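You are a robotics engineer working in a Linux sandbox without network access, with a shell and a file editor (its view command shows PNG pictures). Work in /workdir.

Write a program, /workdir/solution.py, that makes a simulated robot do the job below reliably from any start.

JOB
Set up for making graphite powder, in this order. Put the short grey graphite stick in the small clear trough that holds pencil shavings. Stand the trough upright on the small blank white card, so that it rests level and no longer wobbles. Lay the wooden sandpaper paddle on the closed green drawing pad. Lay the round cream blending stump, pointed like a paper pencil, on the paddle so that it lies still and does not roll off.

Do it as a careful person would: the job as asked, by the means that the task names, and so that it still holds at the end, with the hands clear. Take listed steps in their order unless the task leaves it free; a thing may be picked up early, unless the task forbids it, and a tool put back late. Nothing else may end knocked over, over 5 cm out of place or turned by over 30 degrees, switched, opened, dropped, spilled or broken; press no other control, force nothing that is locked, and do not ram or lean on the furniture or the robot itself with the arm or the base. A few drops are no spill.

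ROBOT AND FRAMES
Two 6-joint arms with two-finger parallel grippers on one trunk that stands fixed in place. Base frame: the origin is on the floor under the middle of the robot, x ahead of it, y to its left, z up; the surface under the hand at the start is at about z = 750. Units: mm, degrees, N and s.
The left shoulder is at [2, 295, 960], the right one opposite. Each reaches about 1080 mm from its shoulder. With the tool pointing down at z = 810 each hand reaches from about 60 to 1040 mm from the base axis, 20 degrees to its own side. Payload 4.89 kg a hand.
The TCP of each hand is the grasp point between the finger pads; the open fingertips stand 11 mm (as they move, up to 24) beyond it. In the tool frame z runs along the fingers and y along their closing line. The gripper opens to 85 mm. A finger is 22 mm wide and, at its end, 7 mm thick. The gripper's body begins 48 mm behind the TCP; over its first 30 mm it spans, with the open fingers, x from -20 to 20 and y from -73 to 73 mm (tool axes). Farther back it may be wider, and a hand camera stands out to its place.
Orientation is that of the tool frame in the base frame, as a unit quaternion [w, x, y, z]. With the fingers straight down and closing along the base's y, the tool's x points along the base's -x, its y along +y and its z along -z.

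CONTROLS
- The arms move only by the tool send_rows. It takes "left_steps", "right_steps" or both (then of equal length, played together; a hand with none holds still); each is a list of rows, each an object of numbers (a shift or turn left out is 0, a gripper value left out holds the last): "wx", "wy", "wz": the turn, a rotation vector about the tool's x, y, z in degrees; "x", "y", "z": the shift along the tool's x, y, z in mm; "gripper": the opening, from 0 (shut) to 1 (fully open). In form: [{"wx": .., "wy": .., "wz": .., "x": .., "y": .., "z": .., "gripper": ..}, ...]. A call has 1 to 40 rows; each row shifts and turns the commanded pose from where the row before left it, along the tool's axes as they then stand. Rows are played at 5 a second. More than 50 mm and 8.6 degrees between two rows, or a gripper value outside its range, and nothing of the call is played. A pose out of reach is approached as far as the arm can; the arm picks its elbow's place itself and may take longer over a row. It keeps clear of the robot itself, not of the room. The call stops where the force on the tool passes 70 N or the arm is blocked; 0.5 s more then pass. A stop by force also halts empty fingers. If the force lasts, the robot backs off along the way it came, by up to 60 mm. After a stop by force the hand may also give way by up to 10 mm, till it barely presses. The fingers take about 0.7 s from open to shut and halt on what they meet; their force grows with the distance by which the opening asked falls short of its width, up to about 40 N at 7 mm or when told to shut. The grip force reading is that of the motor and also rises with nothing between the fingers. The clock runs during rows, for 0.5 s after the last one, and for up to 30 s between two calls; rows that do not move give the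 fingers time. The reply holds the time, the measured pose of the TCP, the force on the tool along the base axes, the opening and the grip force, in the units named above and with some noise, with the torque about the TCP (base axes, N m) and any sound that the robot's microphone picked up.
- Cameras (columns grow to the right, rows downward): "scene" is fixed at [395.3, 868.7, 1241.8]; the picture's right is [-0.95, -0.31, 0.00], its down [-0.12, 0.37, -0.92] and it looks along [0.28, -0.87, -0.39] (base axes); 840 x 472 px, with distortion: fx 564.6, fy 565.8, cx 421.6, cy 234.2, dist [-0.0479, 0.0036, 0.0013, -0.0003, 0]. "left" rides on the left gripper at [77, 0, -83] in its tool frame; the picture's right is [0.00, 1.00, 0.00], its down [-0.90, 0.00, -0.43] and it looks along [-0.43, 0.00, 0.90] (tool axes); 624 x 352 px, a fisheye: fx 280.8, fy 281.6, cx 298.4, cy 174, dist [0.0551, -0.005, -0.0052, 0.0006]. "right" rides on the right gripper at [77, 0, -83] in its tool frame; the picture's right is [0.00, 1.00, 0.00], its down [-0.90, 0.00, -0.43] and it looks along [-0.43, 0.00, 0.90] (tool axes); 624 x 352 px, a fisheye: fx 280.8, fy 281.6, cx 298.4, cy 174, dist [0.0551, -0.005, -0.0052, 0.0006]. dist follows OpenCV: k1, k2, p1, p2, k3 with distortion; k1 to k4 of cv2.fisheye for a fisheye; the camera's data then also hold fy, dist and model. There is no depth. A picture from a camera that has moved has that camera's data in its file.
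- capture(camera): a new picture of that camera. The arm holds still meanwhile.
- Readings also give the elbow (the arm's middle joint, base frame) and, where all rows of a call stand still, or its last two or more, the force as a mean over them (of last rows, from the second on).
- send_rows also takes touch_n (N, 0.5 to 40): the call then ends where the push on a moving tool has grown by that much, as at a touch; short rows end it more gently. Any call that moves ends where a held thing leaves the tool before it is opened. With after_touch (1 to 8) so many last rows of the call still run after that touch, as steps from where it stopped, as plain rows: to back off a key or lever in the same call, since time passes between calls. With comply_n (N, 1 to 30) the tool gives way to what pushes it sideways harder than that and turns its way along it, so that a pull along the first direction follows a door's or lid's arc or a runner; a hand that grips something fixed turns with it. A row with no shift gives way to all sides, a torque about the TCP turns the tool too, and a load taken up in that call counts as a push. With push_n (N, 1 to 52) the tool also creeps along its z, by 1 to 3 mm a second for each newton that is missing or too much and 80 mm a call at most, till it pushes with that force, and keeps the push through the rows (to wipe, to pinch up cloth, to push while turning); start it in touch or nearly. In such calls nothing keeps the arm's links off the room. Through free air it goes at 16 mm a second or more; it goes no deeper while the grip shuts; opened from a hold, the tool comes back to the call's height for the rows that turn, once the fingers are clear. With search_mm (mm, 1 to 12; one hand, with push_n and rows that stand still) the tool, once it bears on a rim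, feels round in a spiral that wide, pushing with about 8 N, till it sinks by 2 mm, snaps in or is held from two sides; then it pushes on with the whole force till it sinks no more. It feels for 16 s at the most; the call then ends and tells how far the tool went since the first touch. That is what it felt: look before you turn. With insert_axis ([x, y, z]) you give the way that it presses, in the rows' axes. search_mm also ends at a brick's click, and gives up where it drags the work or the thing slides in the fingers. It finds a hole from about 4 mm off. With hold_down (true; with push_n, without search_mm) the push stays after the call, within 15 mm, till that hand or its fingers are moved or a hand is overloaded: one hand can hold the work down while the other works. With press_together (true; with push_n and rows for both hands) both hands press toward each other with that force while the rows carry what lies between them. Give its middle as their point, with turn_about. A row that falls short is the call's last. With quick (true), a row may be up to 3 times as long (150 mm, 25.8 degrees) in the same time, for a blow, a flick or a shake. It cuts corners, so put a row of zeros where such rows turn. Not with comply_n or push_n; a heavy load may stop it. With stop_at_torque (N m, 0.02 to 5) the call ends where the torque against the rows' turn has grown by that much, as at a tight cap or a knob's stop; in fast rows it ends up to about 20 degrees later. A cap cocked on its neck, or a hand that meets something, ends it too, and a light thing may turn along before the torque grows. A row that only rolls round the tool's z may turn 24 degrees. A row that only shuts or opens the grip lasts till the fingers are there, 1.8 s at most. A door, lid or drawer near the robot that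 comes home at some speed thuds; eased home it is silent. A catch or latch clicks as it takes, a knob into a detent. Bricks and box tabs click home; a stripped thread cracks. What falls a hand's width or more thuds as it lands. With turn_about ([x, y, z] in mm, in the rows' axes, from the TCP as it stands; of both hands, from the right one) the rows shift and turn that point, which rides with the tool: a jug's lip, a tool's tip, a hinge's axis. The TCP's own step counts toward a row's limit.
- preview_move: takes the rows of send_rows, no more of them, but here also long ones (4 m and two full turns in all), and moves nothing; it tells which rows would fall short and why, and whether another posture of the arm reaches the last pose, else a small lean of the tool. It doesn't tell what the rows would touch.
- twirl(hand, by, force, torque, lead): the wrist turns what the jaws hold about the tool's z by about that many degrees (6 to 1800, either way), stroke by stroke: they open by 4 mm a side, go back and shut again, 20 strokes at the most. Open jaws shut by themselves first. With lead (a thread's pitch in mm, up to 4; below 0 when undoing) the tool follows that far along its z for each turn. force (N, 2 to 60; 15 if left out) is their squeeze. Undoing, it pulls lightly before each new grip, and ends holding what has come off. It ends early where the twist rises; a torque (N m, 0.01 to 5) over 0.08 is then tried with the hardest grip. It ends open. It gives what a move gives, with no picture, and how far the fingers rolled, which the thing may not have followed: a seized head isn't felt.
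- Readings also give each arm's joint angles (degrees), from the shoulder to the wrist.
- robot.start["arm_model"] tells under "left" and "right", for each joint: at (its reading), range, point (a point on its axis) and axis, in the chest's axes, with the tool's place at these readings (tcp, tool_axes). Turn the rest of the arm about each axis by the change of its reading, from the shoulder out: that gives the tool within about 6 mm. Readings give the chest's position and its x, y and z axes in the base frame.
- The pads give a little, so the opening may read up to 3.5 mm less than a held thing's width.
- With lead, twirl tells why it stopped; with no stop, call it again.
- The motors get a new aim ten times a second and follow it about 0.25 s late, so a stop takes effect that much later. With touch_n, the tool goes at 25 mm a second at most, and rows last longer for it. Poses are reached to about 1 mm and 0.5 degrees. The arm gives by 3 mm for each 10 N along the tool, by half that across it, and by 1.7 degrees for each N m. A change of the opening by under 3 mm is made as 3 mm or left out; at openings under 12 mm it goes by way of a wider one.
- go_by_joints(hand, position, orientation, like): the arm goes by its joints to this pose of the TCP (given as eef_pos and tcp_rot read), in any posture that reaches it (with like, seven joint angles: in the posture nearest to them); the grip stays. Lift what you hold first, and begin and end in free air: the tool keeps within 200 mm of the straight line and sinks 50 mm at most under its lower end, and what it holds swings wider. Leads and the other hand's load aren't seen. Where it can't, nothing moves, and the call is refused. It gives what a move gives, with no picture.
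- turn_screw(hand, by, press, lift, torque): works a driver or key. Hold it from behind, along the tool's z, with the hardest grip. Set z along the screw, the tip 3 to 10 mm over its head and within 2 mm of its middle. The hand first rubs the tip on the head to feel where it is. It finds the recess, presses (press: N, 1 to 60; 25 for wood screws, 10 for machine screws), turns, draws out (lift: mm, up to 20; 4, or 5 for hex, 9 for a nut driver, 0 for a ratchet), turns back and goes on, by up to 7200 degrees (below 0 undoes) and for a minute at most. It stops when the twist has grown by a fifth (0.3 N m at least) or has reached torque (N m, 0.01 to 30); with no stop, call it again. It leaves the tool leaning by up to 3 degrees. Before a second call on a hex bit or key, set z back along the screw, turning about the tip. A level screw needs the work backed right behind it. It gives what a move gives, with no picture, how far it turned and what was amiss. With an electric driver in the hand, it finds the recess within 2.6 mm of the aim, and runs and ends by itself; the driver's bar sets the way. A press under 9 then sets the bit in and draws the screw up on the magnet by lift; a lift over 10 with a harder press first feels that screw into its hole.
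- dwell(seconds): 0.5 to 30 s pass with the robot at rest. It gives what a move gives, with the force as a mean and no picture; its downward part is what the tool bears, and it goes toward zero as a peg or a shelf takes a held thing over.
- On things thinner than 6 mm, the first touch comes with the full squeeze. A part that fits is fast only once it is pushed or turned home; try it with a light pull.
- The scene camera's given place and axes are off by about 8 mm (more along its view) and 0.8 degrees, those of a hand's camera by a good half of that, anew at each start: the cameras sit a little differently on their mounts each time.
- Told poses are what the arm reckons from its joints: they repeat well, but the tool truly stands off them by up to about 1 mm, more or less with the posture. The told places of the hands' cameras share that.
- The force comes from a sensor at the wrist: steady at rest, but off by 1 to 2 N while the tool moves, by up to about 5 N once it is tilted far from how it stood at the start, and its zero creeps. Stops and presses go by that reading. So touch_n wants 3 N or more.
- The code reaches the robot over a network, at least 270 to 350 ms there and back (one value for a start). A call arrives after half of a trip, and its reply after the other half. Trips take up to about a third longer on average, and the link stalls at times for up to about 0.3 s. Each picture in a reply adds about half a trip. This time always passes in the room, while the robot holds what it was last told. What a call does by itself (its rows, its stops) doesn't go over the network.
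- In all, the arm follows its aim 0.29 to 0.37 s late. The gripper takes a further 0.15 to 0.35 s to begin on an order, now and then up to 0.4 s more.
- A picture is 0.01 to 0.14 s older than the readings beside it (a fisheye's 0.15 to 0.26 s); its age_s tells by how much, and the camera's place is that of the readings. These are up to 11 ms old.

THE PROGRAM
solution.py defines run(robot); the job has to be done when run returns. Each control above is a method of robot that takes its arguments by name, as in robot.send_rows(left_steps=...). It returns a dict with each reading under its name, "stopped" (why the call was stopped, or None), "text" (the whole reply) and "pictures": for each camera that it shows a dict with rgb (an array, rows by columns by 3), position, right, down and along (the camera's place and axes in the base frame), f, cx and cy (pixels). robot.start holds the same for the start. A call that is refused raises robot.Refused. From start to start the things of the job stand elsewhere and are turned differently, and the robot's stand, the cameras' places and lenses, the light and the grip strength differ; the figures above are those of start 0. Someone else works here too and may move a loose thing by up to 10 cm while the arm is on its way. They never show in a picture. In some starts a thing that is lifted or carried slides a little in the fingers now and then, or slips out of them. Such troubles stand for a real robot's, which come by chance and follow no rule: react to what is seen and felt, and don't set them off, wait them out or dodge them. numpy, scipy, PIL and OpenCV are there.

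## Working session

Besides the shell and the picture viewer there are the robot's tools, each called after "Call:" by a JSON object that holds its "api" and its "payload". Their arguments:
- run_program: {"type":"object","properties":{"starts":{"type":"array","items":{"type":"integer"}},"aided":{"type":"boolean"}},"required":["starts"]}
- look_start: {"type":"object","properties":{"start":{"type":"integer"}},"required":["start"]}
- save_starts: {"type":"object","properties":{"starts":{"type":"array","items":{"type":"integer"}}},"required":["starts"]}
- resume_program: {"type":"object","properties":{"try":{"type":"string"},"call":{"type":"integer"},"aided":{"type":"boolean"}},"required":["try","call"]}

Start 0 reads:
t: 0.0
left_eef_pos: [558.9, 43.0, 1056.8]
left_tcp_rot: [0.0, 0.0, 1.0, 0.0]
left_wrist_force: [0.0, 0.0, 0.0]
left_wrist_torque: [0.0, 0.0, 0.0]
left_opening: 85.2
left_grasp_force: 0.1
left_joint angles: [24.7, 17.1, 0.0, 82.9, 99.9, 90.0, 24.7]
left_elbow: [169.8, 361.0, 1365.9]
right_eef_pos: [509.6, -317.0, 1106.5]
right_tcp_rot: [0.0, 0.001, 1.0, 0.0]
right_wrist_force: [0.0, 0.0, 0.0]
right_wrist_torque: [0.0, 0.0, 0.0]
right_opening: 85.2
right_grasp_force: 0.1
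right_joint angles: [-4.0, -6.6, 0.0, 101.6, 94.9, 90.0, -3.9]
right_elbow: [11.9, -410.0, 1382.1]
chest position: [0.1, -0.2, 960.1]
chest axes: [[1.0, 0.0, 0.0], [0.0, 1.0, 0.0], [0.0, 0.0, 1.0]]
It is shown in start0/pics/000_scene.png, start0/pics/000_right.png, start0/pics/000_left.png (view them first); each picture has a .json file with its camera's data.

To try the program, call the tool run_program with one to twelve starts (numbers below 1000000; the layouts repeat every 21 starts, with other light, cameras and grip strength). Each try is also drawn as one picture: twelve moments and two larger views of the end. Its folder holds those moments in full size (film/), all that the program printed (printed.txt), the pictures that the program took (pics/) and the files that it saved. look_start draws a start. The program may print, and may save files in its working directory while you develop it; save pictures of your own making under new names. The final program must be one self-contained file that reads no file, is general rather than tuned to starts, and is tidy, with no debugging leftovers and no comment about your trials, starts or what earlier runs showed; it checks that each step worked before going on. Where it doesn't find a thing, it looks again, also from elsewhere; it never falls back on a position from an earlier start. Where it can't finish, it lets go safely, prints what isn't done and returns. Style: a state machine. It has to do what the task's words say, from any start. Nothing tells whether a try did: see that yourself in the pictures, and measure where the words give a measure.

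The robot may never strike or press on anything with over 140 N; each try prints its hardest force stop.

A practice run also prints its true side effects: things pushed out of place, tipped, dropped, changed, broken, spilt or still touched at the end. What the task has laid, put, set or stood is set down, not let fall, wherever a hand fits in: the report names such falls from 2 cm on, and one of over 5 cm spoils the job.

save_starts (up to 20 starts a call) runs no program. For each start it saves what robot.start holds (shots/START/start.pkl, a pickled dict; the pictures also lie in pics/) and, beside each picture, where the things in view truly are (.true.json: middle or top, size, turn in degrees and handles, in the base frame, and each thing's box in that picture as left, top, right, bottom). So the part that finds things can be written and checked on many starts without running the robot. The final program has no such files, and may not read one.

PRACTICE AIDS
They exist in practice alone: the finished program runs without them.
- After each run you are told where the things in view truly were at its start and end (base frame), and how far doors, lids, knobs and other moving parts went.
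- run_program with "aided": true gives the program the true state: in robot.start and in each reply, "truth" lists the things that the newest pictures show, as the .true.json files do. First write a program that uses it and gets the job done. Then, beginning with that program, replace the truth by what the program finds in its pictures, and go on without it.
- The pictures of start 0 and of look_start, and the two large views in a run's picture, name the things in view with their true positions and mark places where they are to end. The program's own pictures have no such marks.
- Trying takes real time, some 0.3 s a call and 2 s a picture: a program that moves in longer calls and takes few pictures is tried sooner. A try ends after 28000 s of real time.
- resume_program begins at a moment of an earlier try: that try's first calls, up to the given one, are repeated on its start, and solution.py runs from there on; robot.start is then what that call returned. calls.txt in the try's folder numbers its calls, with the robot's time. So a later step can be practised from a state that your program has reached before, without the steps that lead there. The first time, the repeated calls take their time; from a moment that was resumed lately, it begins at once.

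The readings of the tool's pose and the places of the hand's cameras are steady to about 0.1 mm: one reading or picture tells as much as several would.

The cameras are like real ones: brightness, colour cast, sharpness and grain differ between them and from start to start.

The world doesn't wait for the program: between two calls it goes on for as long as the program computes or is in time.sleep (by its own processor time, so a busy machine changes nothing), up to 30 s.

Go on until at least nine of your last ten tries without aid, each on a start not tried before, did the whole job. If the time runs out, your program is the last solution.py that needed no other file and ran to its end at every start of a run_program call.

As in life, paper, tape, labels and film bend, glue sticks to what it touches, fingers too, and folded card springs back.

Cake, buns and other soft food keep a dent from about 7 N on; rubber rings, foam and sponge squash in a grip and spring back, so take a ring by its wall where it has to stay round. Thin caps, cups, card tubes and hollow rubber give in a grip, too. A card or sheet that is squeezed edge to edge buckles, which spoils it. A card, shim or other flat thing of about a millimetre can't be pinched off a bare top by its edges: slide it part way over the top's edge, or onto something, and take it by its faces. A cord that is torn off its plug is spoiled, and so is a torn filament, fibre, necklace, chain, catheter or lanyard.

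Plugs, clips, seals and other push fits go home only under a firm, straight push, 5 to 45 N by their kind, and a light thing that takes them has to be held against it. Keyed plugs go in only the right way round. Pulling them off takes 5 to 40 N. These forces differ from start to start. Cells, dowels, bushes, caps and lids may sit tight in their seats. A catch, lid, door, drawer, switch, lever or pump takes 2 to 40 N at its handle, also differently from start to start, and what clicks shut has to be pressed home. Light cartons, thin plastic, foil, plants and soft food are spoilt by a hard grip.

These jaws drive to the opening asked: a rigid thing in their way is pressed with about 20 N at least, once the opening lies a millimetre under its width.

```bash
cd /workdir; ls -laR . | head -50; for f in start0/pics/*.json; do echo $f; cat $f; echo; done; nproc; free -g; python3 -V; pip list 2>/dev/null
```

```text
.:
total 16
drwxr-xr-x  4 agent agent 4096 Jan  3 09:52 .
drwxr-xr-x 22 root  root  4096 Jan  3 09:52 ..
drwxr-xr-x  2 agent agent 4096 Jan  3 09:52 pics
drwxr-xr-x  3 agent agent 4096 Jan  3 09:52 start0

./pics:
total 8
drwxr-xr-x 2 agent agent 4096 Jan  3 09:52 .
drwxr-xr-x 4 agent agent 4096 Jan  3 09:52 ..

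./start0:
total 12
drwxr-xr-x 3 agent agent 4096 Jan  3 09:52 .
drwxr-xr-x 4 agent agent 4096 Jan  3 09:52 ..
drwxr-xr-x 2 agent agent 4096 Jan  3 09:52 pics

./start0/pics:
total 1024
drwxr-xr-x 2 agent agent   4096 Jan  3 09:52 .
drwxr-xr-x 3 agent agent   4096 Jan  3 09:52 ..
-rw-r--r-- 1 agent agent    266 Jan  1  1970 000_left.json
-rw-r--r-- 1 agent agent 283108 Jan  1  1970 000_left.png
-rw-r--r-- 1 agent agent    266 Jan  1  1970 000_right.json
-rw-r--r-- 1 agent agent 280412 Jan  1  1970 000_right.png
-rw-r--r-- 1 agent agent    275 Jan  1  1970 000_scene.json
-rw-r--r-- 1 agent agent 457437 Jan  1  1970 000_scene.png
start0/pics/000_left.json
{"position": [481.1, 41.9, 1140.7], "right": [-0.0003, 1.0, -0.0001], "down": [0.9022, 0.0002, 0.4312], "along": [0.4312, 0.0, -0.9022], "f": 280.8, "cx": 298.4, "cy": 174.0, "fy": 281.6, "dist": [0.0551, -0.005, -0.0052, 0.0006], "model": "fisheye", "age_s": 0.172}
start0/pics/000_right.json
{"position": [432.9, -317.4, 1189.7], "right": [0.0015, 1.0, 0.0006], "down": [0.9023, -0.0016, 0.431], "along": [0.431, -0.0, -0.9023], "f": 280.8, "cx": 298.4, "cy": 174.0, "fy": 281.6, "dist": [0.0551, -0.005, -0.0052, 0.0006], "model": "fisheye", "age_s": 0.228}
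start0/pics/000_scene.json
{"position": [395.3, 868.7, 1241.8], "right": [-0.9514, -0.308, 0.0], "down": [-0.1212, 0.3744, -0.9193], "along": [0.2831, -0.8746, -0.3935], "f": 564.6, "cx": 421.6, "cy": 234.2, "fy": 565.8, "dist": [-0.0479, 0.0036, 0.0013, -0.0003, 0], "model": "radial", "age_s": 0.114}
2
               total        used        free      shared  buff/cache   available
Mem:               3           0           3           0           0           3
Swap:              0           0           0
Python 3.13.15
```

View /workdir/start0/pics/000_scene.png

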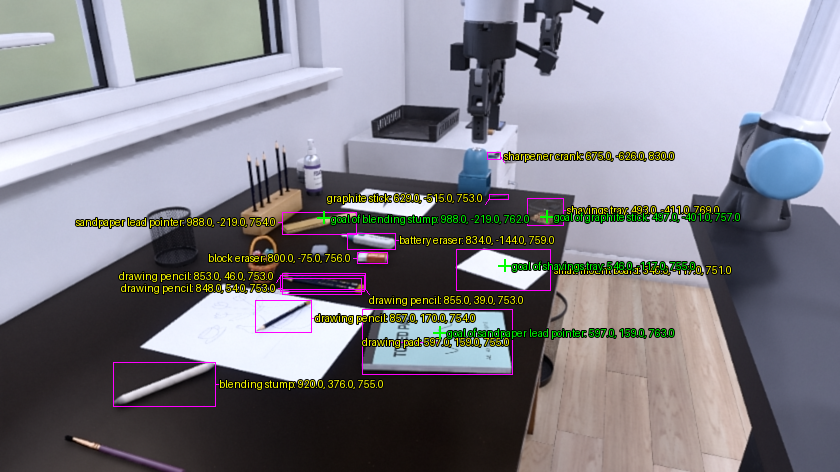

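View /workdir/start0/pics/000_left.png

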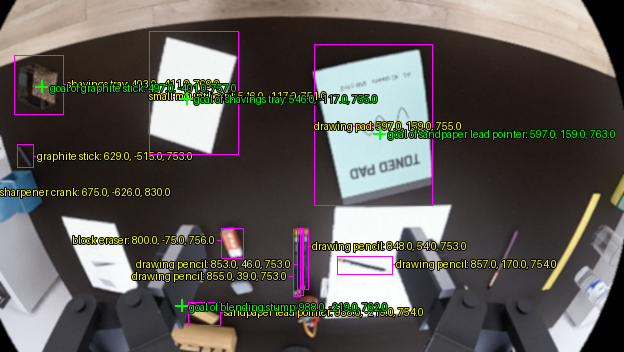

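View /workdir/start0/pics/000_right.png

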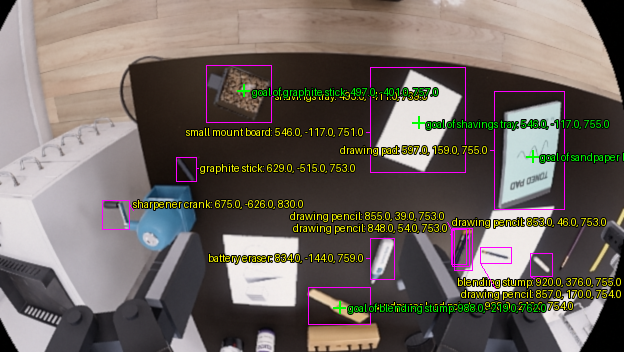

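Call:
{"api": "save_starts", "payload": {"starts": [0,1,2,3,4,5,6,7,8,9,10,11,12,13,14,15,16,17,18,19]}}

```text
shots/0: start.pkl, pics/000_scene.true.json, pics/000_right.true.json, pics/000_left.true.json
shots/1: start.pkl, pics/000_scene.true.json, pics/000_right.true.json, pics/000_left.true.json
shots/2: start.pkl, pics/000_scene.true.json, pics/000_right.true.json, pics/000_left.true.json
shots/3: start.pkl, pics/000_scene.true.json, pics/000_right.true.json, pics/000_left.true.json
shots/4: start.pkl, pics/000_scene.true.json, pics/000_right.true.json, pics/000_left.true.json
shots/5: start.pkl, pics/000_scene.true.json, pics/000_right.true.json, pics/000_left.true.json
shots/6: start.pkl, pics/000_scene.true.json, pics/000_right.true.json, pics/000_left.true.json
shots/7: start.pkl, pics/000_scene.true.json, pics/000_right.true.json, pics/000_left.true.json
shots/8: start.pkl, pics/000_scene.true.json, pics/000_right.true.json, pics/000_left.true.json
shots/9: start.pkl, pics/000_scene.true.json, pics/000_right.true.json, pics/000_left.true.json
shots/10: start.pkl, pics/000_scene.true.json, pics/000_right.true.json, pics/000_left.true.json
shots/11: start.pkl, pics/000_scene.true.json, pics/000_right.true.json, pics/000_left.true.json
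shots/12: start.pkl, pics/000_scene.true.json, pics/000_right.true.json, pics/000_left.true.json
shots/13: start.pkl, pics/000_scene.true.json, pics/000_right.true.json, pics/000_left.true.json
shots/14: start.pkl, pics/000_scene.true.json, pics/000_right.true.json, pics/000_left.true.json
shots/15: start.pkl, pics/000_scene.true.json, pics/000_right.true.json, pics/000_left.true.json
shots/16: start.pkl, pics/000_scene.true.json, pics/000_right.true.json, pics/000_left.true.json
shots/17: start.pkl, pics/000_scene.true.json, pics/000_right.true.json, pics/000_left.true.json
shots/18: start.pkl, pics/000_scene.true.json, pics/000_right.true.json, pics/000_left.true.json
shots/19: start.pkl, pics/000_scene.true.json, pics/000_right.true.json, pics/000_left.true.json
```

```bash
cd /workdir; ls -R shots | head -40; ls pics | head; python3 -c "
import numpy, scipy, cv2, PIL; print(numpy.__version__, scipy.__version__, cv2.__version__, PIL.__version__)"; python3 -c "import matplotlib; print(matplotlib.__version__)"; python3 -c "import sklearn"; python3 -c "import torch"
```

```text
shots:
0
1
10
11
12
13
14
15
16
17
18
19
2
3
4
5
6
7
8
9

shots/0:
pics
start.pkl

shots/0/pics:
000_left.json
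000_left.png
000_left.true.json
000_right.json
000_right.png
000_right.true.json
000_scene.json
000_scene.png
000_scene.true.json

shots/1:
pics
start.pkl
2.3.5 1.16.1 4.12.0 12.3.0Traceback (most recent call last):
  File "<string>", line 1, in <module>
    import matplotlib; print(matplotlib.__version__)
    ^^^^^^^^^^^^^^^^^
ModuleNotFoundError: No module named 'matplotlib'
Traceback (most recent call last):
  File "<string>", line 1, in <module>
    import sklearn
ModuleNotFoundError: No module named 'sklearn'
Traceback (most recent call last):
  File "<string>", line 1, in <module>
    import torch
ModuleNotFoundError: No module named 'torch'
```

```bash
cd /workdir; cat shots/0/pics/000_scene.true.json; echo; python3 -c "
import pickle
d=pickle.load(open('shots/0/start.pkl','rb'))
for k,v in d.items():
    if k=='pictures':
        for c,p in v.items(): print(c,{a:(b if a!='rgb' else b.shape) for a,b in p.items()})
    else: print(k,repr(v))
"
```

```text
{"time_s": 0.0, "things": [{"name": "graphite stick", "centre": [629.0, -515.0, 753.0], "size": [7.0, 47.0, 7.0], "yaw": 119.0, "tilt": 0, "foot_top_z": [750.0, 757.0], "box": [489, 194, 508, 199]}, {"name": "shavings tray", "centre": [493.0, -411.0, 769.0], "size": [58.0, 88.0, 38.0], "yaw": -23.0, "tilt": 0, "foot_top_z": [750.0, 788.0], "box": [527, 198, 563, 225]}, {"name": "small mount board", "centre": [546.0, -117.0, 751.0], "size": [148.0, 105.0, 2.0], "yaw": -19.0, "tilt": 0, "foot_top_z": [750.0, 752.0], "box": [456, 249, 550, 290]}, {"name": "sandpaper lead pointer", "centre": [988.0, -219.0, 754.0], "size": [180.0, 32.0, 9.0], "yaw": 52.0, "tilt": 0, "foot_top_z": [750.0, 759.0], "box": [282, 212, 356, 234]}, {"name": "drawing pad", "centre": [597.0, 159.0, 755.0], "size": [148.0, 210.0, 10.0], "yaw":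 -75.0, "tilt": 0, "foot_top_z": [750.0, 760.0], "box": [362, 309, 512, 374]}, {"name": "blending stump", "centre": [920.0, 376.0, 755.0], "size": [135.0, 11.0, 11.0], "yaw": 57.0, "tilt": 0, "foot_top_z": [750.0, 761.0], "box": [113, 362, 215, 406]}, {"name": "block eraser", "centre": [800.0, -75.0, 756.0], "size": [58.0, 23.0, 12.0], "yaw": 10.0, "tilt": 0, "foot_top_z": [750.0, 762.0], "box": [357, 252, 387, 263]}, {"name": "drawing pencil", "centre": [848.0, 54.0, 753.0], "size": [160.0, 8.0, 7.0], "yaw": -1.0, "tilt": 0, "foot_top_z": [750.0, 757.0], "box": [282, 278, 361, 294]}, {"name": "drawing pencil", "centre": [853.0, 46.0, 753.0], "size": [172.0, 8.0, 7.0], "yaw": -1.0, "tilt": 120, "foot_top_z": [748.0, 758.0], "box": [280, 275, 364, 291]}, {"name": "drawing pencil", "centre": [855.0, 39.0, 753.0], "size": [173.0, 8.0, 7.0], "yaw": -1.0, "tilt": 1, "foot_top_z": [750.0, 757.0], "box": [282, 273, 365, 289]}, {"name": "drawing pencil", "centre": [857.0, 170.0, 754.0], "size": [116.0, 8.0, 7.0], "yaw": 71.0, "tilt": 0, "foot_top_z": [750.0, 757.0], "box": [255, 300, 311, 332]}, {"name": "battery eraser", "centre": [834.0, -144.0, 759.0], "size": [107.0, 25.0, 18.0], "yaw": -6.0, "tilt": 0, "foot_top_z": [750.0, 768.0], "box": [347, 233, 395, 249]}, {"name": "sharpener crank", "centre": [675.0, -626.0, 830.0], "handles": [[660.0, -640.0, 830.0]], "moves": "turns", "axis": [0.0, 1.0, 0.0], "pivot": [700.0, -614.0, 830.0], "now": 90.0, "shut_open": [0.0, 360.0], "box": [487, 152, 500, 159]}]}
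stopped None
text 't: 0.0\nleft_eef_pos: [558.9, 43.0, 1056.8]\nleft_tcp_rot: [0.0, 0.0, 1.0, 0.0]\nleft_wrist_force: [0.0, 0.0, 0.0]\nleft_wrist_torque: [0.0, 0.0, 0.0]\nleft_opening: 85.2\nleft_grasp_force: 0.1\nleft_joint angles: [24.7, 17.1, 0.0, 82.9, 99.9, 90.0, 24.7]\nleft_elbow: [169.8, 361.0, 1365.9]\nright_eef_pos: [509.6, -317.0, 1106.5]\nright_tcp_rot: [0.0, 0.001, 1.0, 0.0]\nright_wrist_force: [0.0, 0.0, 0.0]\nright_wrist_torque: [0.0, 0.0, 0.0]\nright_opening: 85.2\nright_grasp_force: 0.1\nright_joint angles: [-4.0, -6.6, 0.0, 101.6, 94.9, 90.0, -3.9]\nright_elbow: [11.9, -410.0, 1382.1]\nchest position: [0.1, -0.2, 960.1]\nchest axes: [[1.0, 0.0, 0.0], [0.0, 1.0, 0.0], [0.0, 0.0, 1.0]]'
t 0.0
left_eef_pos [558.9, 43.0, 1056.8]
left_tcp_rot [0.0, 0.0, 1.0, 0.0]
left_wrist_force [0.0, 0.0, 0.0]
left_wrist_torque [0.0, 0.0, 0.0]
left_opening 85.2
left_grasp_force 0.1
left_joint angles [24.7, 17.1, 0.0, 82.9, 99.9, 90.0, 24.7]
left_elbow [169.8, 361.0, 1365.9]
right_eef_pos [509.6, -317.0, 1106.5]
right_tcp_rot [0.0, 0.001, 1.0, 0.0]
right_wrist_force [0.0, 0.0, 0.0]
right_wrist_torque [0.0, 0.0, 0.0]
right_opening 85.2
right_grasp_force 0.1
right_joint angles [-4.0, -6.6, 0.0, 101.6, 94.9, 90.0, -3.9]
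right_elbow [11.9, -410.0, 1382.1]
chest position [0.1, -0.2, 960.1]
chest axes [[1.0, 0.0, 0.0], [0.0, 1.0, 0.0], [0.0, 0.0, 1.0]]
scene {'position': array([ 395.3,  868.7, 1241.8]), 'right': array([-0.9514, -0.308 ,  0.    ]), 'down': array([-0.1212,  0.3744, -0.9193]), 'along': array([ 0.2831, -0.8746, -0.3935]), 'f': 564.6, 'cx': 421.6, 'cy': 234.2, 'fy': 565.8, 'dist': array([-0.0479,  0.0036,  0.0013, -0.0003,  0.    ]), 'model': 'radial', 'age_s': 0.114, 'rgb': (472, 840, 3)}
right {'position': array([ 432.9, -317.4, 1189.7]), 'right': array([1.5e-03, 1.0e+00, 6.0e-04]), 'down': array([ 0.9023, -0.0016,  0.431 ]), 'along': array([ 0.431 , -0.    , -0.9023]), 'f': 280.8, 'cx': 298.4, 'cy': 174.0, 'fy': 281.6, 'dist': array([ 0.0551, -0.005 , -0.0052,  0.0006]), 'model': 'fisheye', 'age_s': 0.228, 'rgb': (352, 624, 3)}
left {'position': array([ 481.1,   41.9, 1140.7]), 'right': array([-3.e-04,  1.e+00, -1.e-04]), 'down': array([9.022e-01, 2.000e-04, 4.312e-01]), 'along': array([ 0.4312,  0.    , -0.9022]), 'f': 280.8, 'cx': 298.4, 'cy': 174.0, 'fy': 281.6, 'dist': array([ 0.0551, -0.005 , -0.0052,  0.0006]), 'model': 'fisheye', 'age_s': 0.172, 'rgb': (352, 624, 3)}
arm_model {'left': {'at': [24.72, 17.06, 0.0, 82.87, 99.93, 90.0, 24.71], 'range': [[-170.0, 170.0], [-95.0, 112.0], [0.0, 0.0], [2.0, 164.0], [-66.0, 273.0], [-170.0, 170.0], [-175.0, 175.0]], 'point': [[60.0, 420.0, 0.0], [2.3, 294.6, 0.0], [2.3, 294.6, 0.0], [170.4, 361.5, 406.3], [521.1, 200.0, 338.7], [468.0, 84.6, 338.7], [558.8, 42.8, 238.7]], 'axis': [[0.0, 0.0, -1.0], [0.4182, 0.9084, 0.0], [0.0, 0.0, 0.0], [0.4182, 0.9084, 0.0], [-0.4182, -0.9084, 0.0], [0.9084, -0.4182, -0.0001], [0.0001, -0.0001, 1.0]], 'slides': [False, False, False, False, False, False, False], 'tcp': [558.8, 42.9, 96.6], 'tool_axes':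 [[-1.0, 0.0001, 0.0001], [0.0001, 1.0, 0.0001], [-0.0001, 0.0001, -1.0]]}, 'right': {'at': [-4.04, -6.63, 0.0, 101.57, 94.93, 89.95, -3.93], 'range': [[-170.0, 170.0], [-95.0, 112.0], [0.0, 0.0], [2.0, 164.0], [-66.0, 273.0], [-170.0, 170.0], [-175.0, 175.0]], 'point': [[60.0, -420.0, 0.0], [69.7, -282.3, 0.0], [69.7, -282.3, 0.0], [11.6, -409.6, 422.2], [401.1, -437.1, 388.4], [410.1, -310.4, 388.4], [509.8, -317.3, 288.4]], 'axis': [[0.0, 0.0, 1.0], [0.0704, 0.9975, 0.0], [0.0, 0.0, 0.0], [0.0704, 0.9975, 0.0], [-0.0704, -0.9975, 0.0], [-0.9975, 0.0704, 0.0001], [-0.0001, 0.0008, -1.0]], 'slides': [False, False, False, False, False, False, False], 'tcp': [509.8, -317.2, 146.4], 'tool_axes': [[-1.0, 0.0018, 0.0001], [0.0018, 1.0, 0.0008], [-0.0001, 0.0008, -1.0]]}}
```

Call:
{"api": "save_starts", "payload": {"starts": [20]}}

```text
shots/20: start.pkl, pics/000_scene.true.json, pics/000_right.true.json, pics/000_left.true.json
```

```bash
cd /workdir; mkdir -p dev view; cat > dev/list.py <<'E'
import json,pickle,sys
import numpy as np
names=['graphite stick','shavings tray','small mount board','sandpaper lead pointer','drawing pad','blending stump']
for s in range(21):
    d=pickle.load(open(f'shots/{s}/start.pkl','rb'))
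    T={}
    for c in ['scene','left','right']:
        for t in json.load(open(f'shots/{s}/pics/000_{c}.true.json'))['things']:
            T.setdefault(t['name'],t)
    print('---',s,d['left_eef_pos'],d['right_eef_pos'],d['pictures']['scene']['position'],d['chest position'])
    for n in names:
        t=T.get(n)
        print('   ',n, t and (t['centre'],t['size'],t['yaw'],t['tilt'],t['foot_top_z']))
    print('    others',[n for n in T if n not in names])
E
python3 dev/list.py
python3 - <<'E'
import cv2,numpy as np
for k in range(4):
    ims=[cv2.imread(f'/workdir/shots/{s}/pics/000_scene.png') if s<21 else np.zeros((472,840,3),np.uint8) for s in range(6*k,6*k+6)]
    for i,im in enumerate(ims): cv2.putText(im,str(6*k+i),(10,30),0,1,(0,0,255),2)
    cv2.imwrite(f'/workdir/view/scenes{k}.png',np.vstack([np.hstack(ims[i:i+2]) for i in (0,2,4)]))
E
```

```text
--- 0 [558.9, 43.0, 1056.8] [509.6, -317.0, 1106.5] [ 395.3  868.7 1241.8] [0.1, -0.2, 960.1]
    graphite stick ([629.0, -515.0, 753.0], [7.0, 47.0, 7.0], 119.0, 0, [750.0, 757.0])
    shavings tray ([493.0, -411.0, 769.0], [58.0, 88.0, 38.0], -23.0, 0, [750.0, 788.0])
    small mount board ([546.0, -117.0, 751.0], [148.0, 105.0, 2.0], -19.0, 0, [750.0, 752.0])
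    sandpaper lead pointer ([988.0, -219.0, 754.0], [180.0, 32.0, 9.0], 52.0, 0, [750.0, 759.0])
    drawing pad ([597.0, 159.0, 755.0], [148.0, 210.0, 10.0], -75.0, 0, [750.0, 760.0])
    blending stump ([920.0, 376.0, 755.0], [135.0, 11.0, 11.0], 57.0, 0, [750.0, 761.0])
    others ['block eraser', 'drawing pencil', 'battery eraser', 'sharpener crank']
--- 1 [528.0, 189.5, 1100.6] [673.3, -382.9, 1035.6] [ 687.7  986.9 1307.9] [-0.1, 0.1, 959.9]
    graphite stick ([651.0, -456.0, 753.0], [7.0, 47.0, 7.0], -109.0, 0, [750.0, 757.0])
    shavings tray ([531.0, -334.0, 769.0], [58.0, 88.0, 38.0], 60.0, 0, [750.0, 788.0])
    small mount board ([592.0, -129.0, 751.0], [148.0, 105.0, 2.0], 28.0, 0, [750.0, 752.0])
    sandpaper lead pointer ([970.0, -260.0, 754.0], [180.0, 32.0, 9.0], -85.0, 0, [750.0, 759.0])
    drawing pad ([530.0, 376.0, 755.0], [148.0, 210.0, 10.0], 148.0, 0, [750.0, 760.0])
    blending stump ([866.0, 532.0, 755.0], [135.0, 11.0, 11.0], -161.0, 0, [750.0, 761.0])
    others ['shading study', 'eraser button', 'battery eraser', 'sharpener crank', 'block eraser', 'spray button', 'kneaded eraser', 'drawing pencil', 'fixative spray']
--- 2 [591.5, 119.4, 1098.3] [641.3, -417.6, 1022.2] [1094.3 -863.  1114.4] [-0.1, -0.1, 960.1]
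    graphite stick ([485.0, -297.0, 753.0], [7.0, 47.0, 7.0], -159.0, 0, [750.0, 757.0])
    shavings tray ([485.0, -398.0, 769.0], [58.0, 88.0, 38.0], -47.0, 0, [750.0, 788.0])
    small mount board ([583.0, 80.0, 751.0], [148.0, 105.0, 2.0], -87.0, 0, [750.0, 752.0])
    sandpaper lead pointer ([720.0, -372.0, 754.0], [180.0, 32.0, 9.0], 112.0, 0, [750.0, 759.0])
    drawing pad ([519.0, 313.0, 755.0], [148.0, 210.0, 10.0], 158.0, 0, [750.0, 760.0])
    blending stump ([999.0, 329.0, 755.0], [135.0, 11.0, 11.0], 44.0, 0, [750.0, 761.0])
    others ['sharpener crank', 'shading study', 'battery eraser', 'eraser button', 'eraser nib', 'block eraser', 'drawing pencil']
--- 3 [554.4, 83.3, 1091.9] [495.3, -448.3, 1031.4] [ 102.1 -883.9 1268.4] [0.1, 0.0, 960.0]
    graphite stick ([697.0, -519.0, 753.0], [7.0, 47.0, 7.0], -74.0, 0, [750.0, 757.0])
    shavings tray ([520.0, -409.0, 769.0], [58.0, 88.0, 38.0], -114.0, 0, [750.0, 788.0])
    small mount board ([545.0, -30.0, 751.0], [148.0, 105.0, 2.0], -158.0, 0, [750.0, 752.0])
    sandpaper lead pointer ([788.0, -302.0, 754.0], [180.0, 32.0, 9.0], 25.0, 0, [750.0, 759.0])
    drawing pad ([556.0, 185.0, 755.0], [148.0, 210.0, 10.0], -17.0, 0, [750.0, 760.0])
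    blending stump ([900.0, 365.0, 755.0], [135.0, 11.0, 11.0], -86.0, 0, [750.0, 761.0])
    others ['sharpener crank']
--- 4 [531.2, 180.3, 1020.5] [627.7, -374.0, 1059.6] [ 279.1  918.9 1259.2] [0.1, -0.1, 959.8]
    graphite stick ([351.0, -207.0, 753.0], [7.0, 47.0, 7.0], -111.0, 0, [750.0, 757.0])
    shavings tray ([276.0, -37.0, 769.0], [58.0, 88.0, 38.0], 86.0, 0, [750.0, 788.0])
    small mount board ([440.0, -69.0, 751.0], [148.0, 105.0, 2.0], 49.0, 0, [750.0, 752.0])
    sandpaper lead pointer ([800.0, -149.0, 754.0], [180.0, 32.0, 9.0], 79.0, 0, [750.0, 759.0])
    drawing pad ([409.0, 136.0, 755.0], [148.0, 210.0, 10.0], -80.0, 0, [750.0, 760.0])
    blending stump ([906.0, 256.0, 755.0], [135.0, 11.0, 11.0], 97.0, 0, [750.0, 761.0])
    others ['drawing pencil', 'sketch sheet', 'shading study', 'spray button', 'yellow artificial flower bunch', 'blue artificial flower bunch', 'red artificial flower bunch']
--- 5 [535.5, 166.2, 1097.0] [548.0, -416.0, 1004.5] [  69.2  944.  1128.7] [0.1, -0.1, 960.0]
    graphite stick ([608.0, -322.0, 753.0], [7.0, 47.0, 7.0], 136.0, 0, [750.0, 757.0])
    shavings tray ([419.0, -196.0, 769.0], [58.0, 88.0, 38.0], -15.0, 0, [750.0, 788.0])
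    small mount board ([490.0, -40.0, 751.0], [148.0, 105.0, 2.0], 28.0, 0, [750.0, 752.0])
    sandpaper lead pointer ([679.0, -413.0, 754.0], [180.0, 32.0, 9.0], -80.0, 0, [750.0, 759.0])
    drawing pad ([543.0, 235.0, 755.0], [148.0, 210.0, 10.0], -66.0, 0, [750.0, 760.0])
    blending stump ([723.0, 508.0, 755.0], [135.0, 11.0, 11.0], -19.0, 0, [750.0, 761.0])
    others ['sharpener crank', 'shading study', 'battery eraser', 'right desk drawer', 'block eraser', 'drawing pencil']
--- 6 [646.1, 216.7, 1064.0] [588.2, -302.3, 1062.0] [ 173.4  893.2 1184.9] [-0.1, 0.1, 960.0]
    graphite stick ([496.0, -302.0, 753.0], [7.0, 47.0, 7.0], -90.0, 0, [750.0, 757.0])
    shavings tray ([427.0, -122.0, 769.0], [58.0, 88.0, 38.0], 91.0, 0, [750.0, 788.0])
    small mount board ([592.0, 60.0, 751.0], [148.0, 105.0, 2.0], -59.0, 0, [750.0, 752.0])
    sandpaper lead pointer ([685.0, -232.0, 754.0], [180.0, 32.0, 9.0], 84.0, 0, [750.0, 759.0])
    drawing pad ([465.0, 317.0, 755.0], [148.0, 210.0, 10.0], 161.0, 0, [750.0, 760.0])
    blending stump ([696.0, 378.0, 755.0], [135.0, 11.0, 11.0], -15.0, 0, [750.0, 761.0])
    others ['drawing pencil', 'sketch sheet', 'battery eraser', 'yellow artificial flower bunch', 'eraser button', 'blue artificial flower bunch', 'sharpener crank']
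--- 7 [550.8, 105.4, 1102.9] [490.8, -361.2, 1002.2] [1121.1  743.3 1085.8] [0.1, 0.0, 959.9]
    graphite stick ([484.0, -456.0, 753.0], [7.0, 47.0, 7.0], 25.0, 0, [750.0, 757.0])
    shavings tray ([588.0, -326.0, 769.0], [58.0, 88.0, 38.0], -77.0, 0, [750.0, 788.0])
    small mount board ([522.0, -167.0, 751.0], [148.0, 105.0, 2.0], 135.0, 0, [750.0, 752.0])
    sandpaper lead pointer ([747.0, -338.0, 754.0], [180.0, 32.0, 9.0], -178.0, 0, [750.0, 759.0])
    drawing pad ([520.0, 297.0, 755.0], [148.0, 210.0, 10.0], -177.0, 0, [750.0, 760.0])
    blending stump ([841.0, 339.0, 755.0], [135.0, 11.0, 11.0], 176.0, 0, [750.0, 761.0])
    others ['sharpener crank', 'battery eraser', 'eraser button', 'block eraser', 'shading study', 'drawing pencil', 'sketch sheet']
--- 8 [549.7, 109.7, 1026.1] [543.9, -303.4, 1087.0] [ 175.3 -753.1 1141. ] [0.0, 0.0, 959.8]
    graphite stick ([669.0, -123.0, 753.0], [7.0, 47.0, 7.0], -177.0, 0, [750.0, 757.0])
    shavings tray ([489.0, -226.0, 769.0], [58.0, 88.0, 38.0], -179.0, 0, [750.0, 788.0])
    small mount board ([541.0, -74.0, 751.0], [148.0, 105.0, 2.0], -95.0, 0, [750.0, 752.0])
    sandpaper lead pointer ([737.0, -275.0, 754.0], [180.0, 32.0, 9.0], -180.0, 0, [750.0, 759.0])
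    drawing pad ([510.0, 203.0, 755.0], [148.0, 210.0, 10.0], 103.0, 0, [750.0, 760.0])
    blending stump ([789.0, 461.0, 755.0], [135.0, 11.0, 11.0], -168.0, 0, [750.0, 761.0])
    others ['drawing pencil', 'block eraser', 'sketch sheet', 'yellow artificial flower bunch', 'blue artificial flower bunch', 'sharpener crank', 'paper slip']
--- 9 [558.0, 54.3, 1055.0] [582.7, -454.1, 1015.0] [  428.7 -1027.5  1180.8] [-0.1, -0.0, 960.0]
    graphite stick ([524.0, -320.0, 753.0], [7.0, 47.0, 7.0], 13.0, 0, [750.0, 757.0])
    shavings tray ([643.0, -430.0, 769.0], [58.0, 88.0, 38.0], -132.0, 0, [750.0, 788.0])
    small mount board ([507.0, -95.0, 751.0], [148.0, 105.0, 2.0], 126.0, 0, [750.0, 752.0])
    sandpaper lead pointer ([671.0, -228.0, 754.0], [180.0, 32.0, 9.0], -8.0, 0, [750.0, 759.0])
    drawing pad ([554.0, 168.0, 755.0], [148.0, 210.0, 10.0], 31.0, 0, [750.0, 760.0])
    blending stump ([1004.0, 385.0, 755.0], [135.0, 11.0, 11.0], 174.0, 0, [750.0, 761.0])
    others ['sharpener crank', 'shading study', 'block eraser', 'drawing pencil', 'battery eraser']
--- 10 [551.0, 100.2, 1069.8] [606.8, -330.9, 1107.8] [ 138.8 -793.1 1255.1] [0.0, 0.0, 960.0]
    graphite stick ([559.0, -276.0, 753.0], [7.0, 47.0, 7.0], -58.0, 0, [750.0, 757.0])
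    shavings tray ([454.0, -110.0, 769.0], [58.0, 88.0, 38.0], 50.0, 0, [750.0, 788.0])
    small mount board ([601.0, -148.0, 751.0], [148.0, 105.0, 2.0], 62.0, 0, [750.0, 752.0])
    sandpaper lead pointer ([908.0, -291.0, 754.0], [180.0, 32.0, 9.0], 2.0, 0, [750.0, 759.0])
    drawing pad ([524.0, 141.0, 755.0], [148.0, 210.0, 10.0], 173.0, 0, [750.0, 760.0])
    blending stump ([632.0, 357.0, 755.0], [135.0, 11.0, 11.0], -9.0, 0, [750.0, 761.0])
    others ['drawing pencil', 'sharpener crank', 'block eraser', 'shading study', 'battery eraser', 'eraser button', 'sketch sheet']
--- 11 [545.1, 130.6, 1007.7] [599.5, -428.7, 1029.8] [ 215.6  831.4 1256.5] [-0.1, 0.1, 959.9]
    graphite stick ([435.0, -359.0, 753.0], [7.0, 47.0, 7.0], 2.0, 0, [750.0, 757.0])
    shavings tray ([673.0, -361.0, 769.0], [58.0, 88.0, 38.0], 159.0, 0, [750.0, 788.0])
    small mount board ([447.0, -26.0, 751.0], [148.0, 105.0, 2.0], 3.0, 0, [750.0, 752.0])
    sandpaper lead pointer ([830.0, -263.0, 754.0], [180.0, 32.0, 9.0], 4.0, 0, [750.0, 759.0])
    drawing pad ([565.0, 364.0, 755.0], [148.0, 210.0, 10.0], 97.0, 0, [750.0, 760.0])
    blending stump ([872.0, 344.0, 755.0], [135.0, 11.0, 11.0], 29.0, 0, [750.0, 761.0])
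    others ['sharpener crank', 'shading study', 'drawing pencil', 'sketch sheet', 'battery eraser', 'eraser button', 'block eraser']
--- 12 [523.9, 198.6, 1104.4] [574.1, -220.2, 1036.2] [ 992.8 1099.5 1135.7] [0.2, 0.0, 960.0]
    graphite stick ([558.0, -305.0, 753.0], [7.0, 47.0, 7.0], 81.0, 0, [750.0, 757.0])
    shavings tray ([653.0, -242.0, 769.0], [58.0, 88.0, 38.0], 178.0, 0, [750.0, 788.0])
    small mount board ([527.0, -149.0, 751.0], [148.0, 105.0, 2.0], -113.0, 0, [750.0, 752.0])
    sandpaper lead pointer ([722.0, -59.0, 754.0], [180.0, 32.0, 9.0], -92.0, 0, [750.0, 759.0])
    drawing pad ([550.0, 243.0, 755.0], [148.0, 210.0, 10.0], -159.0, 0, [750.0, 760.0])
    blending stump ([966.0, 585.0, 755.0], [135.0, 11.0, 11.0], 11.0, 0, [750.0, 761.0])
    others ['battery eraser', 'block eraser']
--- 13 [538.7, 154.6, 1021.3] [612.9, -415.6, 1026.6] [1238.   637.3 1320.7] [-0.0, 0.1, 959.9]
    graphite stick ([475.0, -467.0, 753.0], [7.0, 47.0, 7.0], 32.0, 0, [750.0, 757.0])
    shavings tray ([512.0, -129.0, 769.0], [58.0, 88.0, 38.0], -170.0, 0, [750.0, 788.0])
    small mount board ([655.0, -14.0, 751.0], [148.0, 105.0, 2.0], 166.0, 0, [750.0, 752.0])
    sandpaper lead pointer ([646.0, -270.0, 754.0], [180.0, 32.0, 9.0], -132.0, 0, [750.0, 759.0])
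    drawing pad ([545.0, 329.0, 755.0], [148.0, 210.0, 10.0], 145.0, 0, [750.0, 760.0])
    blending stump ([855.0, 404.0, 755.0], [135.0, 11.0, 11.0], 111.0, 0, [750.0, 761.0])
    others ['sharpener crank', 'shading study', 'drawing pencil', 'sketch sheet', 'block eraser', 'battery eraser', 'eraser button']
--- 14 [529.1, 184.6, 1056.9] [614.8, -290.0, 1090.6] [ -87.1 1158.  1268.4] [0.1, -0.0, 960.0]
    graphite stick ([689.0, -59.0, 753.0], [7.0, 47.0, 7.0], -21.0, 0, [750.0, 757.0])
    shavings tray ([548.0, -182.0, 769.0], [58.0, 88.0, 38.0], -162.0, 0, [750.0, 788.0])
    small mount board ([554.0, 6.0, 751.0], [148.0, 105.0, 2.0], 34.0, 0, [750.0, 752.0])
    sandpaper lead pointer ([780.0, -223.0, 754.0], [180.0, 32.0, 9.0], 8.0, 0, [750.0, 759.0])
    drawing pad ([531.0, 220.0, 755.0], [148.0, 210.0, 10.0], -13.0, 0, [750.0, 760.0])
    blending stump ([730.0, 465.0, 755.0], [135.0, 11.0, 11.0], -32.0, 0, [750.0, 761.0])
    others ['sharpener crank', 'shading study', 'battery eraser', 'drawing pencil']
--- 15 [544.2, 134.2, 1041.0] [594.9, -462.0, 1021.8] [ 221.2  913.6 1322. ] [0.0, -0.1, 960.2]
    graphite stick ([543.0, -606.0, 753.0], [7.0, 47.0, 7.0], -82.0, 0, [750.0, 757.0])
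    shavings tray ([543.0, -275.0, 769.0], [58.0, 88.0, 38.0], -14.0, 0, [750.0, 788.0])
    small mount board ([487.0, -124.0, 751.0], [148.0, 105.0, 2.0], -169.0, 0, [750.0, 752.0])
    sandpaper lead pointer ([826.0, -310.0, 754.0], [180.0, 32.0, 9.0], -169.0, 0, [750.0, 759.0])
    drawing pad ([479.0, 101.0, 755.0], [148.0, 210.0, 10.0], -113.0, 0, [750.0, 760.0])
    blending stump ([792.0, 528.0, 755.0], [135.0, 11.0, 11.0], -150.0, 0, [750.0, 761.0])
    others ['sharpener crank', 'shading study', 'drawing pencil', 'sketch sheet', 'battery eraser', 'eraser button', 'block eraser']
--- 16 [556.2, 65.8, 1080.7] [603.8, -437.4, 1070.7] [1176.1 -672.7 1211.2] [0.1, 0.1, 960.0]
    graphite stick ([526.0, -435.0, 753.0], [7.0, 47.0, 7.0], -138.0, 0, [750.0, 757.0])
    shavings tray ([585.0, -353.0, 769.0], [58.0, 88.0, 38.0], -13.0, 0, [750.0, 788.0])
    small mount board ([645.0, -32.0, 751.0], [148.0, 105.0, 2.0], -163.0, 0, [750.0, 752.0])
    sandpaper lead pointer ([771.0, -288.0, 754.0], [180.0, 32.0, 9.0], -150.0, 0, [750.0, 759.0])
    drawing pad ([695.0, 180.0, 755.0], [148.0, 210.0, 10.0], -3.0, 0, [750.0, 760.0])
    blending stump ([736.0, 414.0, 755.0], [135.0, 11.0, 11.0], 67.0, 0, [750.0, 761.0])
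    others ['sharpener crank']
--- 17 [553.6, 87.0, 1060.6] [507.7, -338.2, 1107.9] [ 260.3 -881.4 1137.1] [-0.0, 0.0, 960.2]
    graphite stick ([724.0, -216.0, 753.0], [7.0, 47.0, 7.0], 113.0, 0, [750.0, 757.0])
    shavings tray ([697.0, -414.0, 769.0], [58.0, 88.0, 38.0], -18.0, 0, [750.0, 788.0])
    small mount board ([575.0, -263.0, 751.0], [148.0, 105.0, 2.0], 136.0, 0, [750.0, 752.0])
    sandpaper lead pointer ([935.0, -330.0, 754.0], [180.0, 32.0, 9.0], -5.0, 0, [750.0, 759.0])
    drawing pad ([535.0, 256.0, 755.0], [148.0, 210.0, 10.0], 78.0, 0, [750.0, 760.0])
    blending stump ([774.0, 390.0, 755.0], [135.0, 11.0, 11.0], 8.0, 0, [750.0, 761.0])
    others ['drawing pencil', 'block eraser']
--- 18 [649.7, 282.5, 1015.1] [556.1, -333.2, 1055.7] [ 211.7 -981.  1177.5] [0.0, -0.0, 960.1]
    graphite stick ([530.0, -541.0, 753.0], [7.0, 47.0, 7.0], 84.0, 0, [750.0, 757.0])
    shavings tray ([611.0, -34.0, 769.0], [58.0, 88.0, 38.0], -49.0, 0, [750.0, 788.0])
    small mount board ([480.0, 11.0, 751.0], [148.0, 105.0, 2.0], -100.0, 0, [750.0, 752.0])
    sandpaper lead pointer ([605.0, -259.0, 754.0], [180.0, 32.0, 9.0], 91.0, 0, [750.0, 759.0])
    drawing pad ([508.0, 289.0, 755.0], [148.0, 210.0, 10.0], -134.0, 0, [750.0, 760.0])
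    blending stump ([727.0, 390.0, 755.0], [135.0, 11.0, 11.0], -6.0, 0, [750.0, 761.0])
    others ['drawing pencil', 'sketch sheet', 'sharpener crank', 'blending brush', 'yellow artificial flower bunch', 'paper slip', 'blue artificial flower bunch']
--- 19 [563.4, 221.0, 1059.2] [620.0, -385.6, 1010.1] [ 969.2 -910.7 1152.4] [-0.1, 0.0, 959.9]
    graphite stick ([468.0, -466.0, 753.0], [7.0, 47.0, 7.0], -19.0, 0, [750.0, 757.0])
    shavings tray ([559.0, -175.0, 769.0], [58.0, 88.0, 38.0], -78.0, 0, [750.0, 788.0])
    small mount board ([568.0, -24.0, 751.0], [148.0, 105.0, 2.0], 29.0, 0, [750.0, 752.0])
    sandpaper lead pointer ([789.0, -270.0, 754.0], [180.0, 32.0, 9.0], -21.0, 0, [750.0, 759.0])
    drawing pad ([566.0, 311.0, 755.0], [148.0, 210.0, 10.0], 161.0, 0, [750.0, 760.0])
    blending stump ([875.0, 578.0, 755.0], [135.0, 11.0, 11.0], -24.0, 0, [750.0, 761.0])
    others ['sharpener crank', 'shading study', 'battery eraser', 'eraser button', 'drawing pencil', 'sketch sheet', 'block eraser', 'eraser nib']
--- 20 [529.2, 185.3, 1026.6] [663.9, -428.8, 1065.4] [1093.9  841.8 1113.2] [-0.2, 0.1, 959.9]
    graphite stick ([641.0, -435.0, 753.0], [7.0, 47.0, 7.0], 11.0, 0, [750.0, 757.0])
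    shavings tray ([721.0, -260.0, 769.0], [58.0, 88.0, 38.0], 28.0, 0, [750.0, 788.0])
    small mount board ([659.0, -19.0, 751.0], [148.0, 105.0, 2.0], 164.0, 0, [750.0, 752.0])
    sandpaper lead pointer ([944.0, -312.0, 754.0], [180.0, 32.0, 9.0], 2.0, 0, [750.0, 759.0])
    drawing pad ([619.0, 350.0, 755.0], [148.0, 210.0, 10.0], -95.0, 0, [750.0, 760.0])
    blending stump ([900.0, 372.0, 755.0], [135.0, 11.0, 11.0], 46.0, 0, [750.0, 761.0])
    others ['sharpener crank', 'shading study', 'battery eraser', 'eraser button']
```

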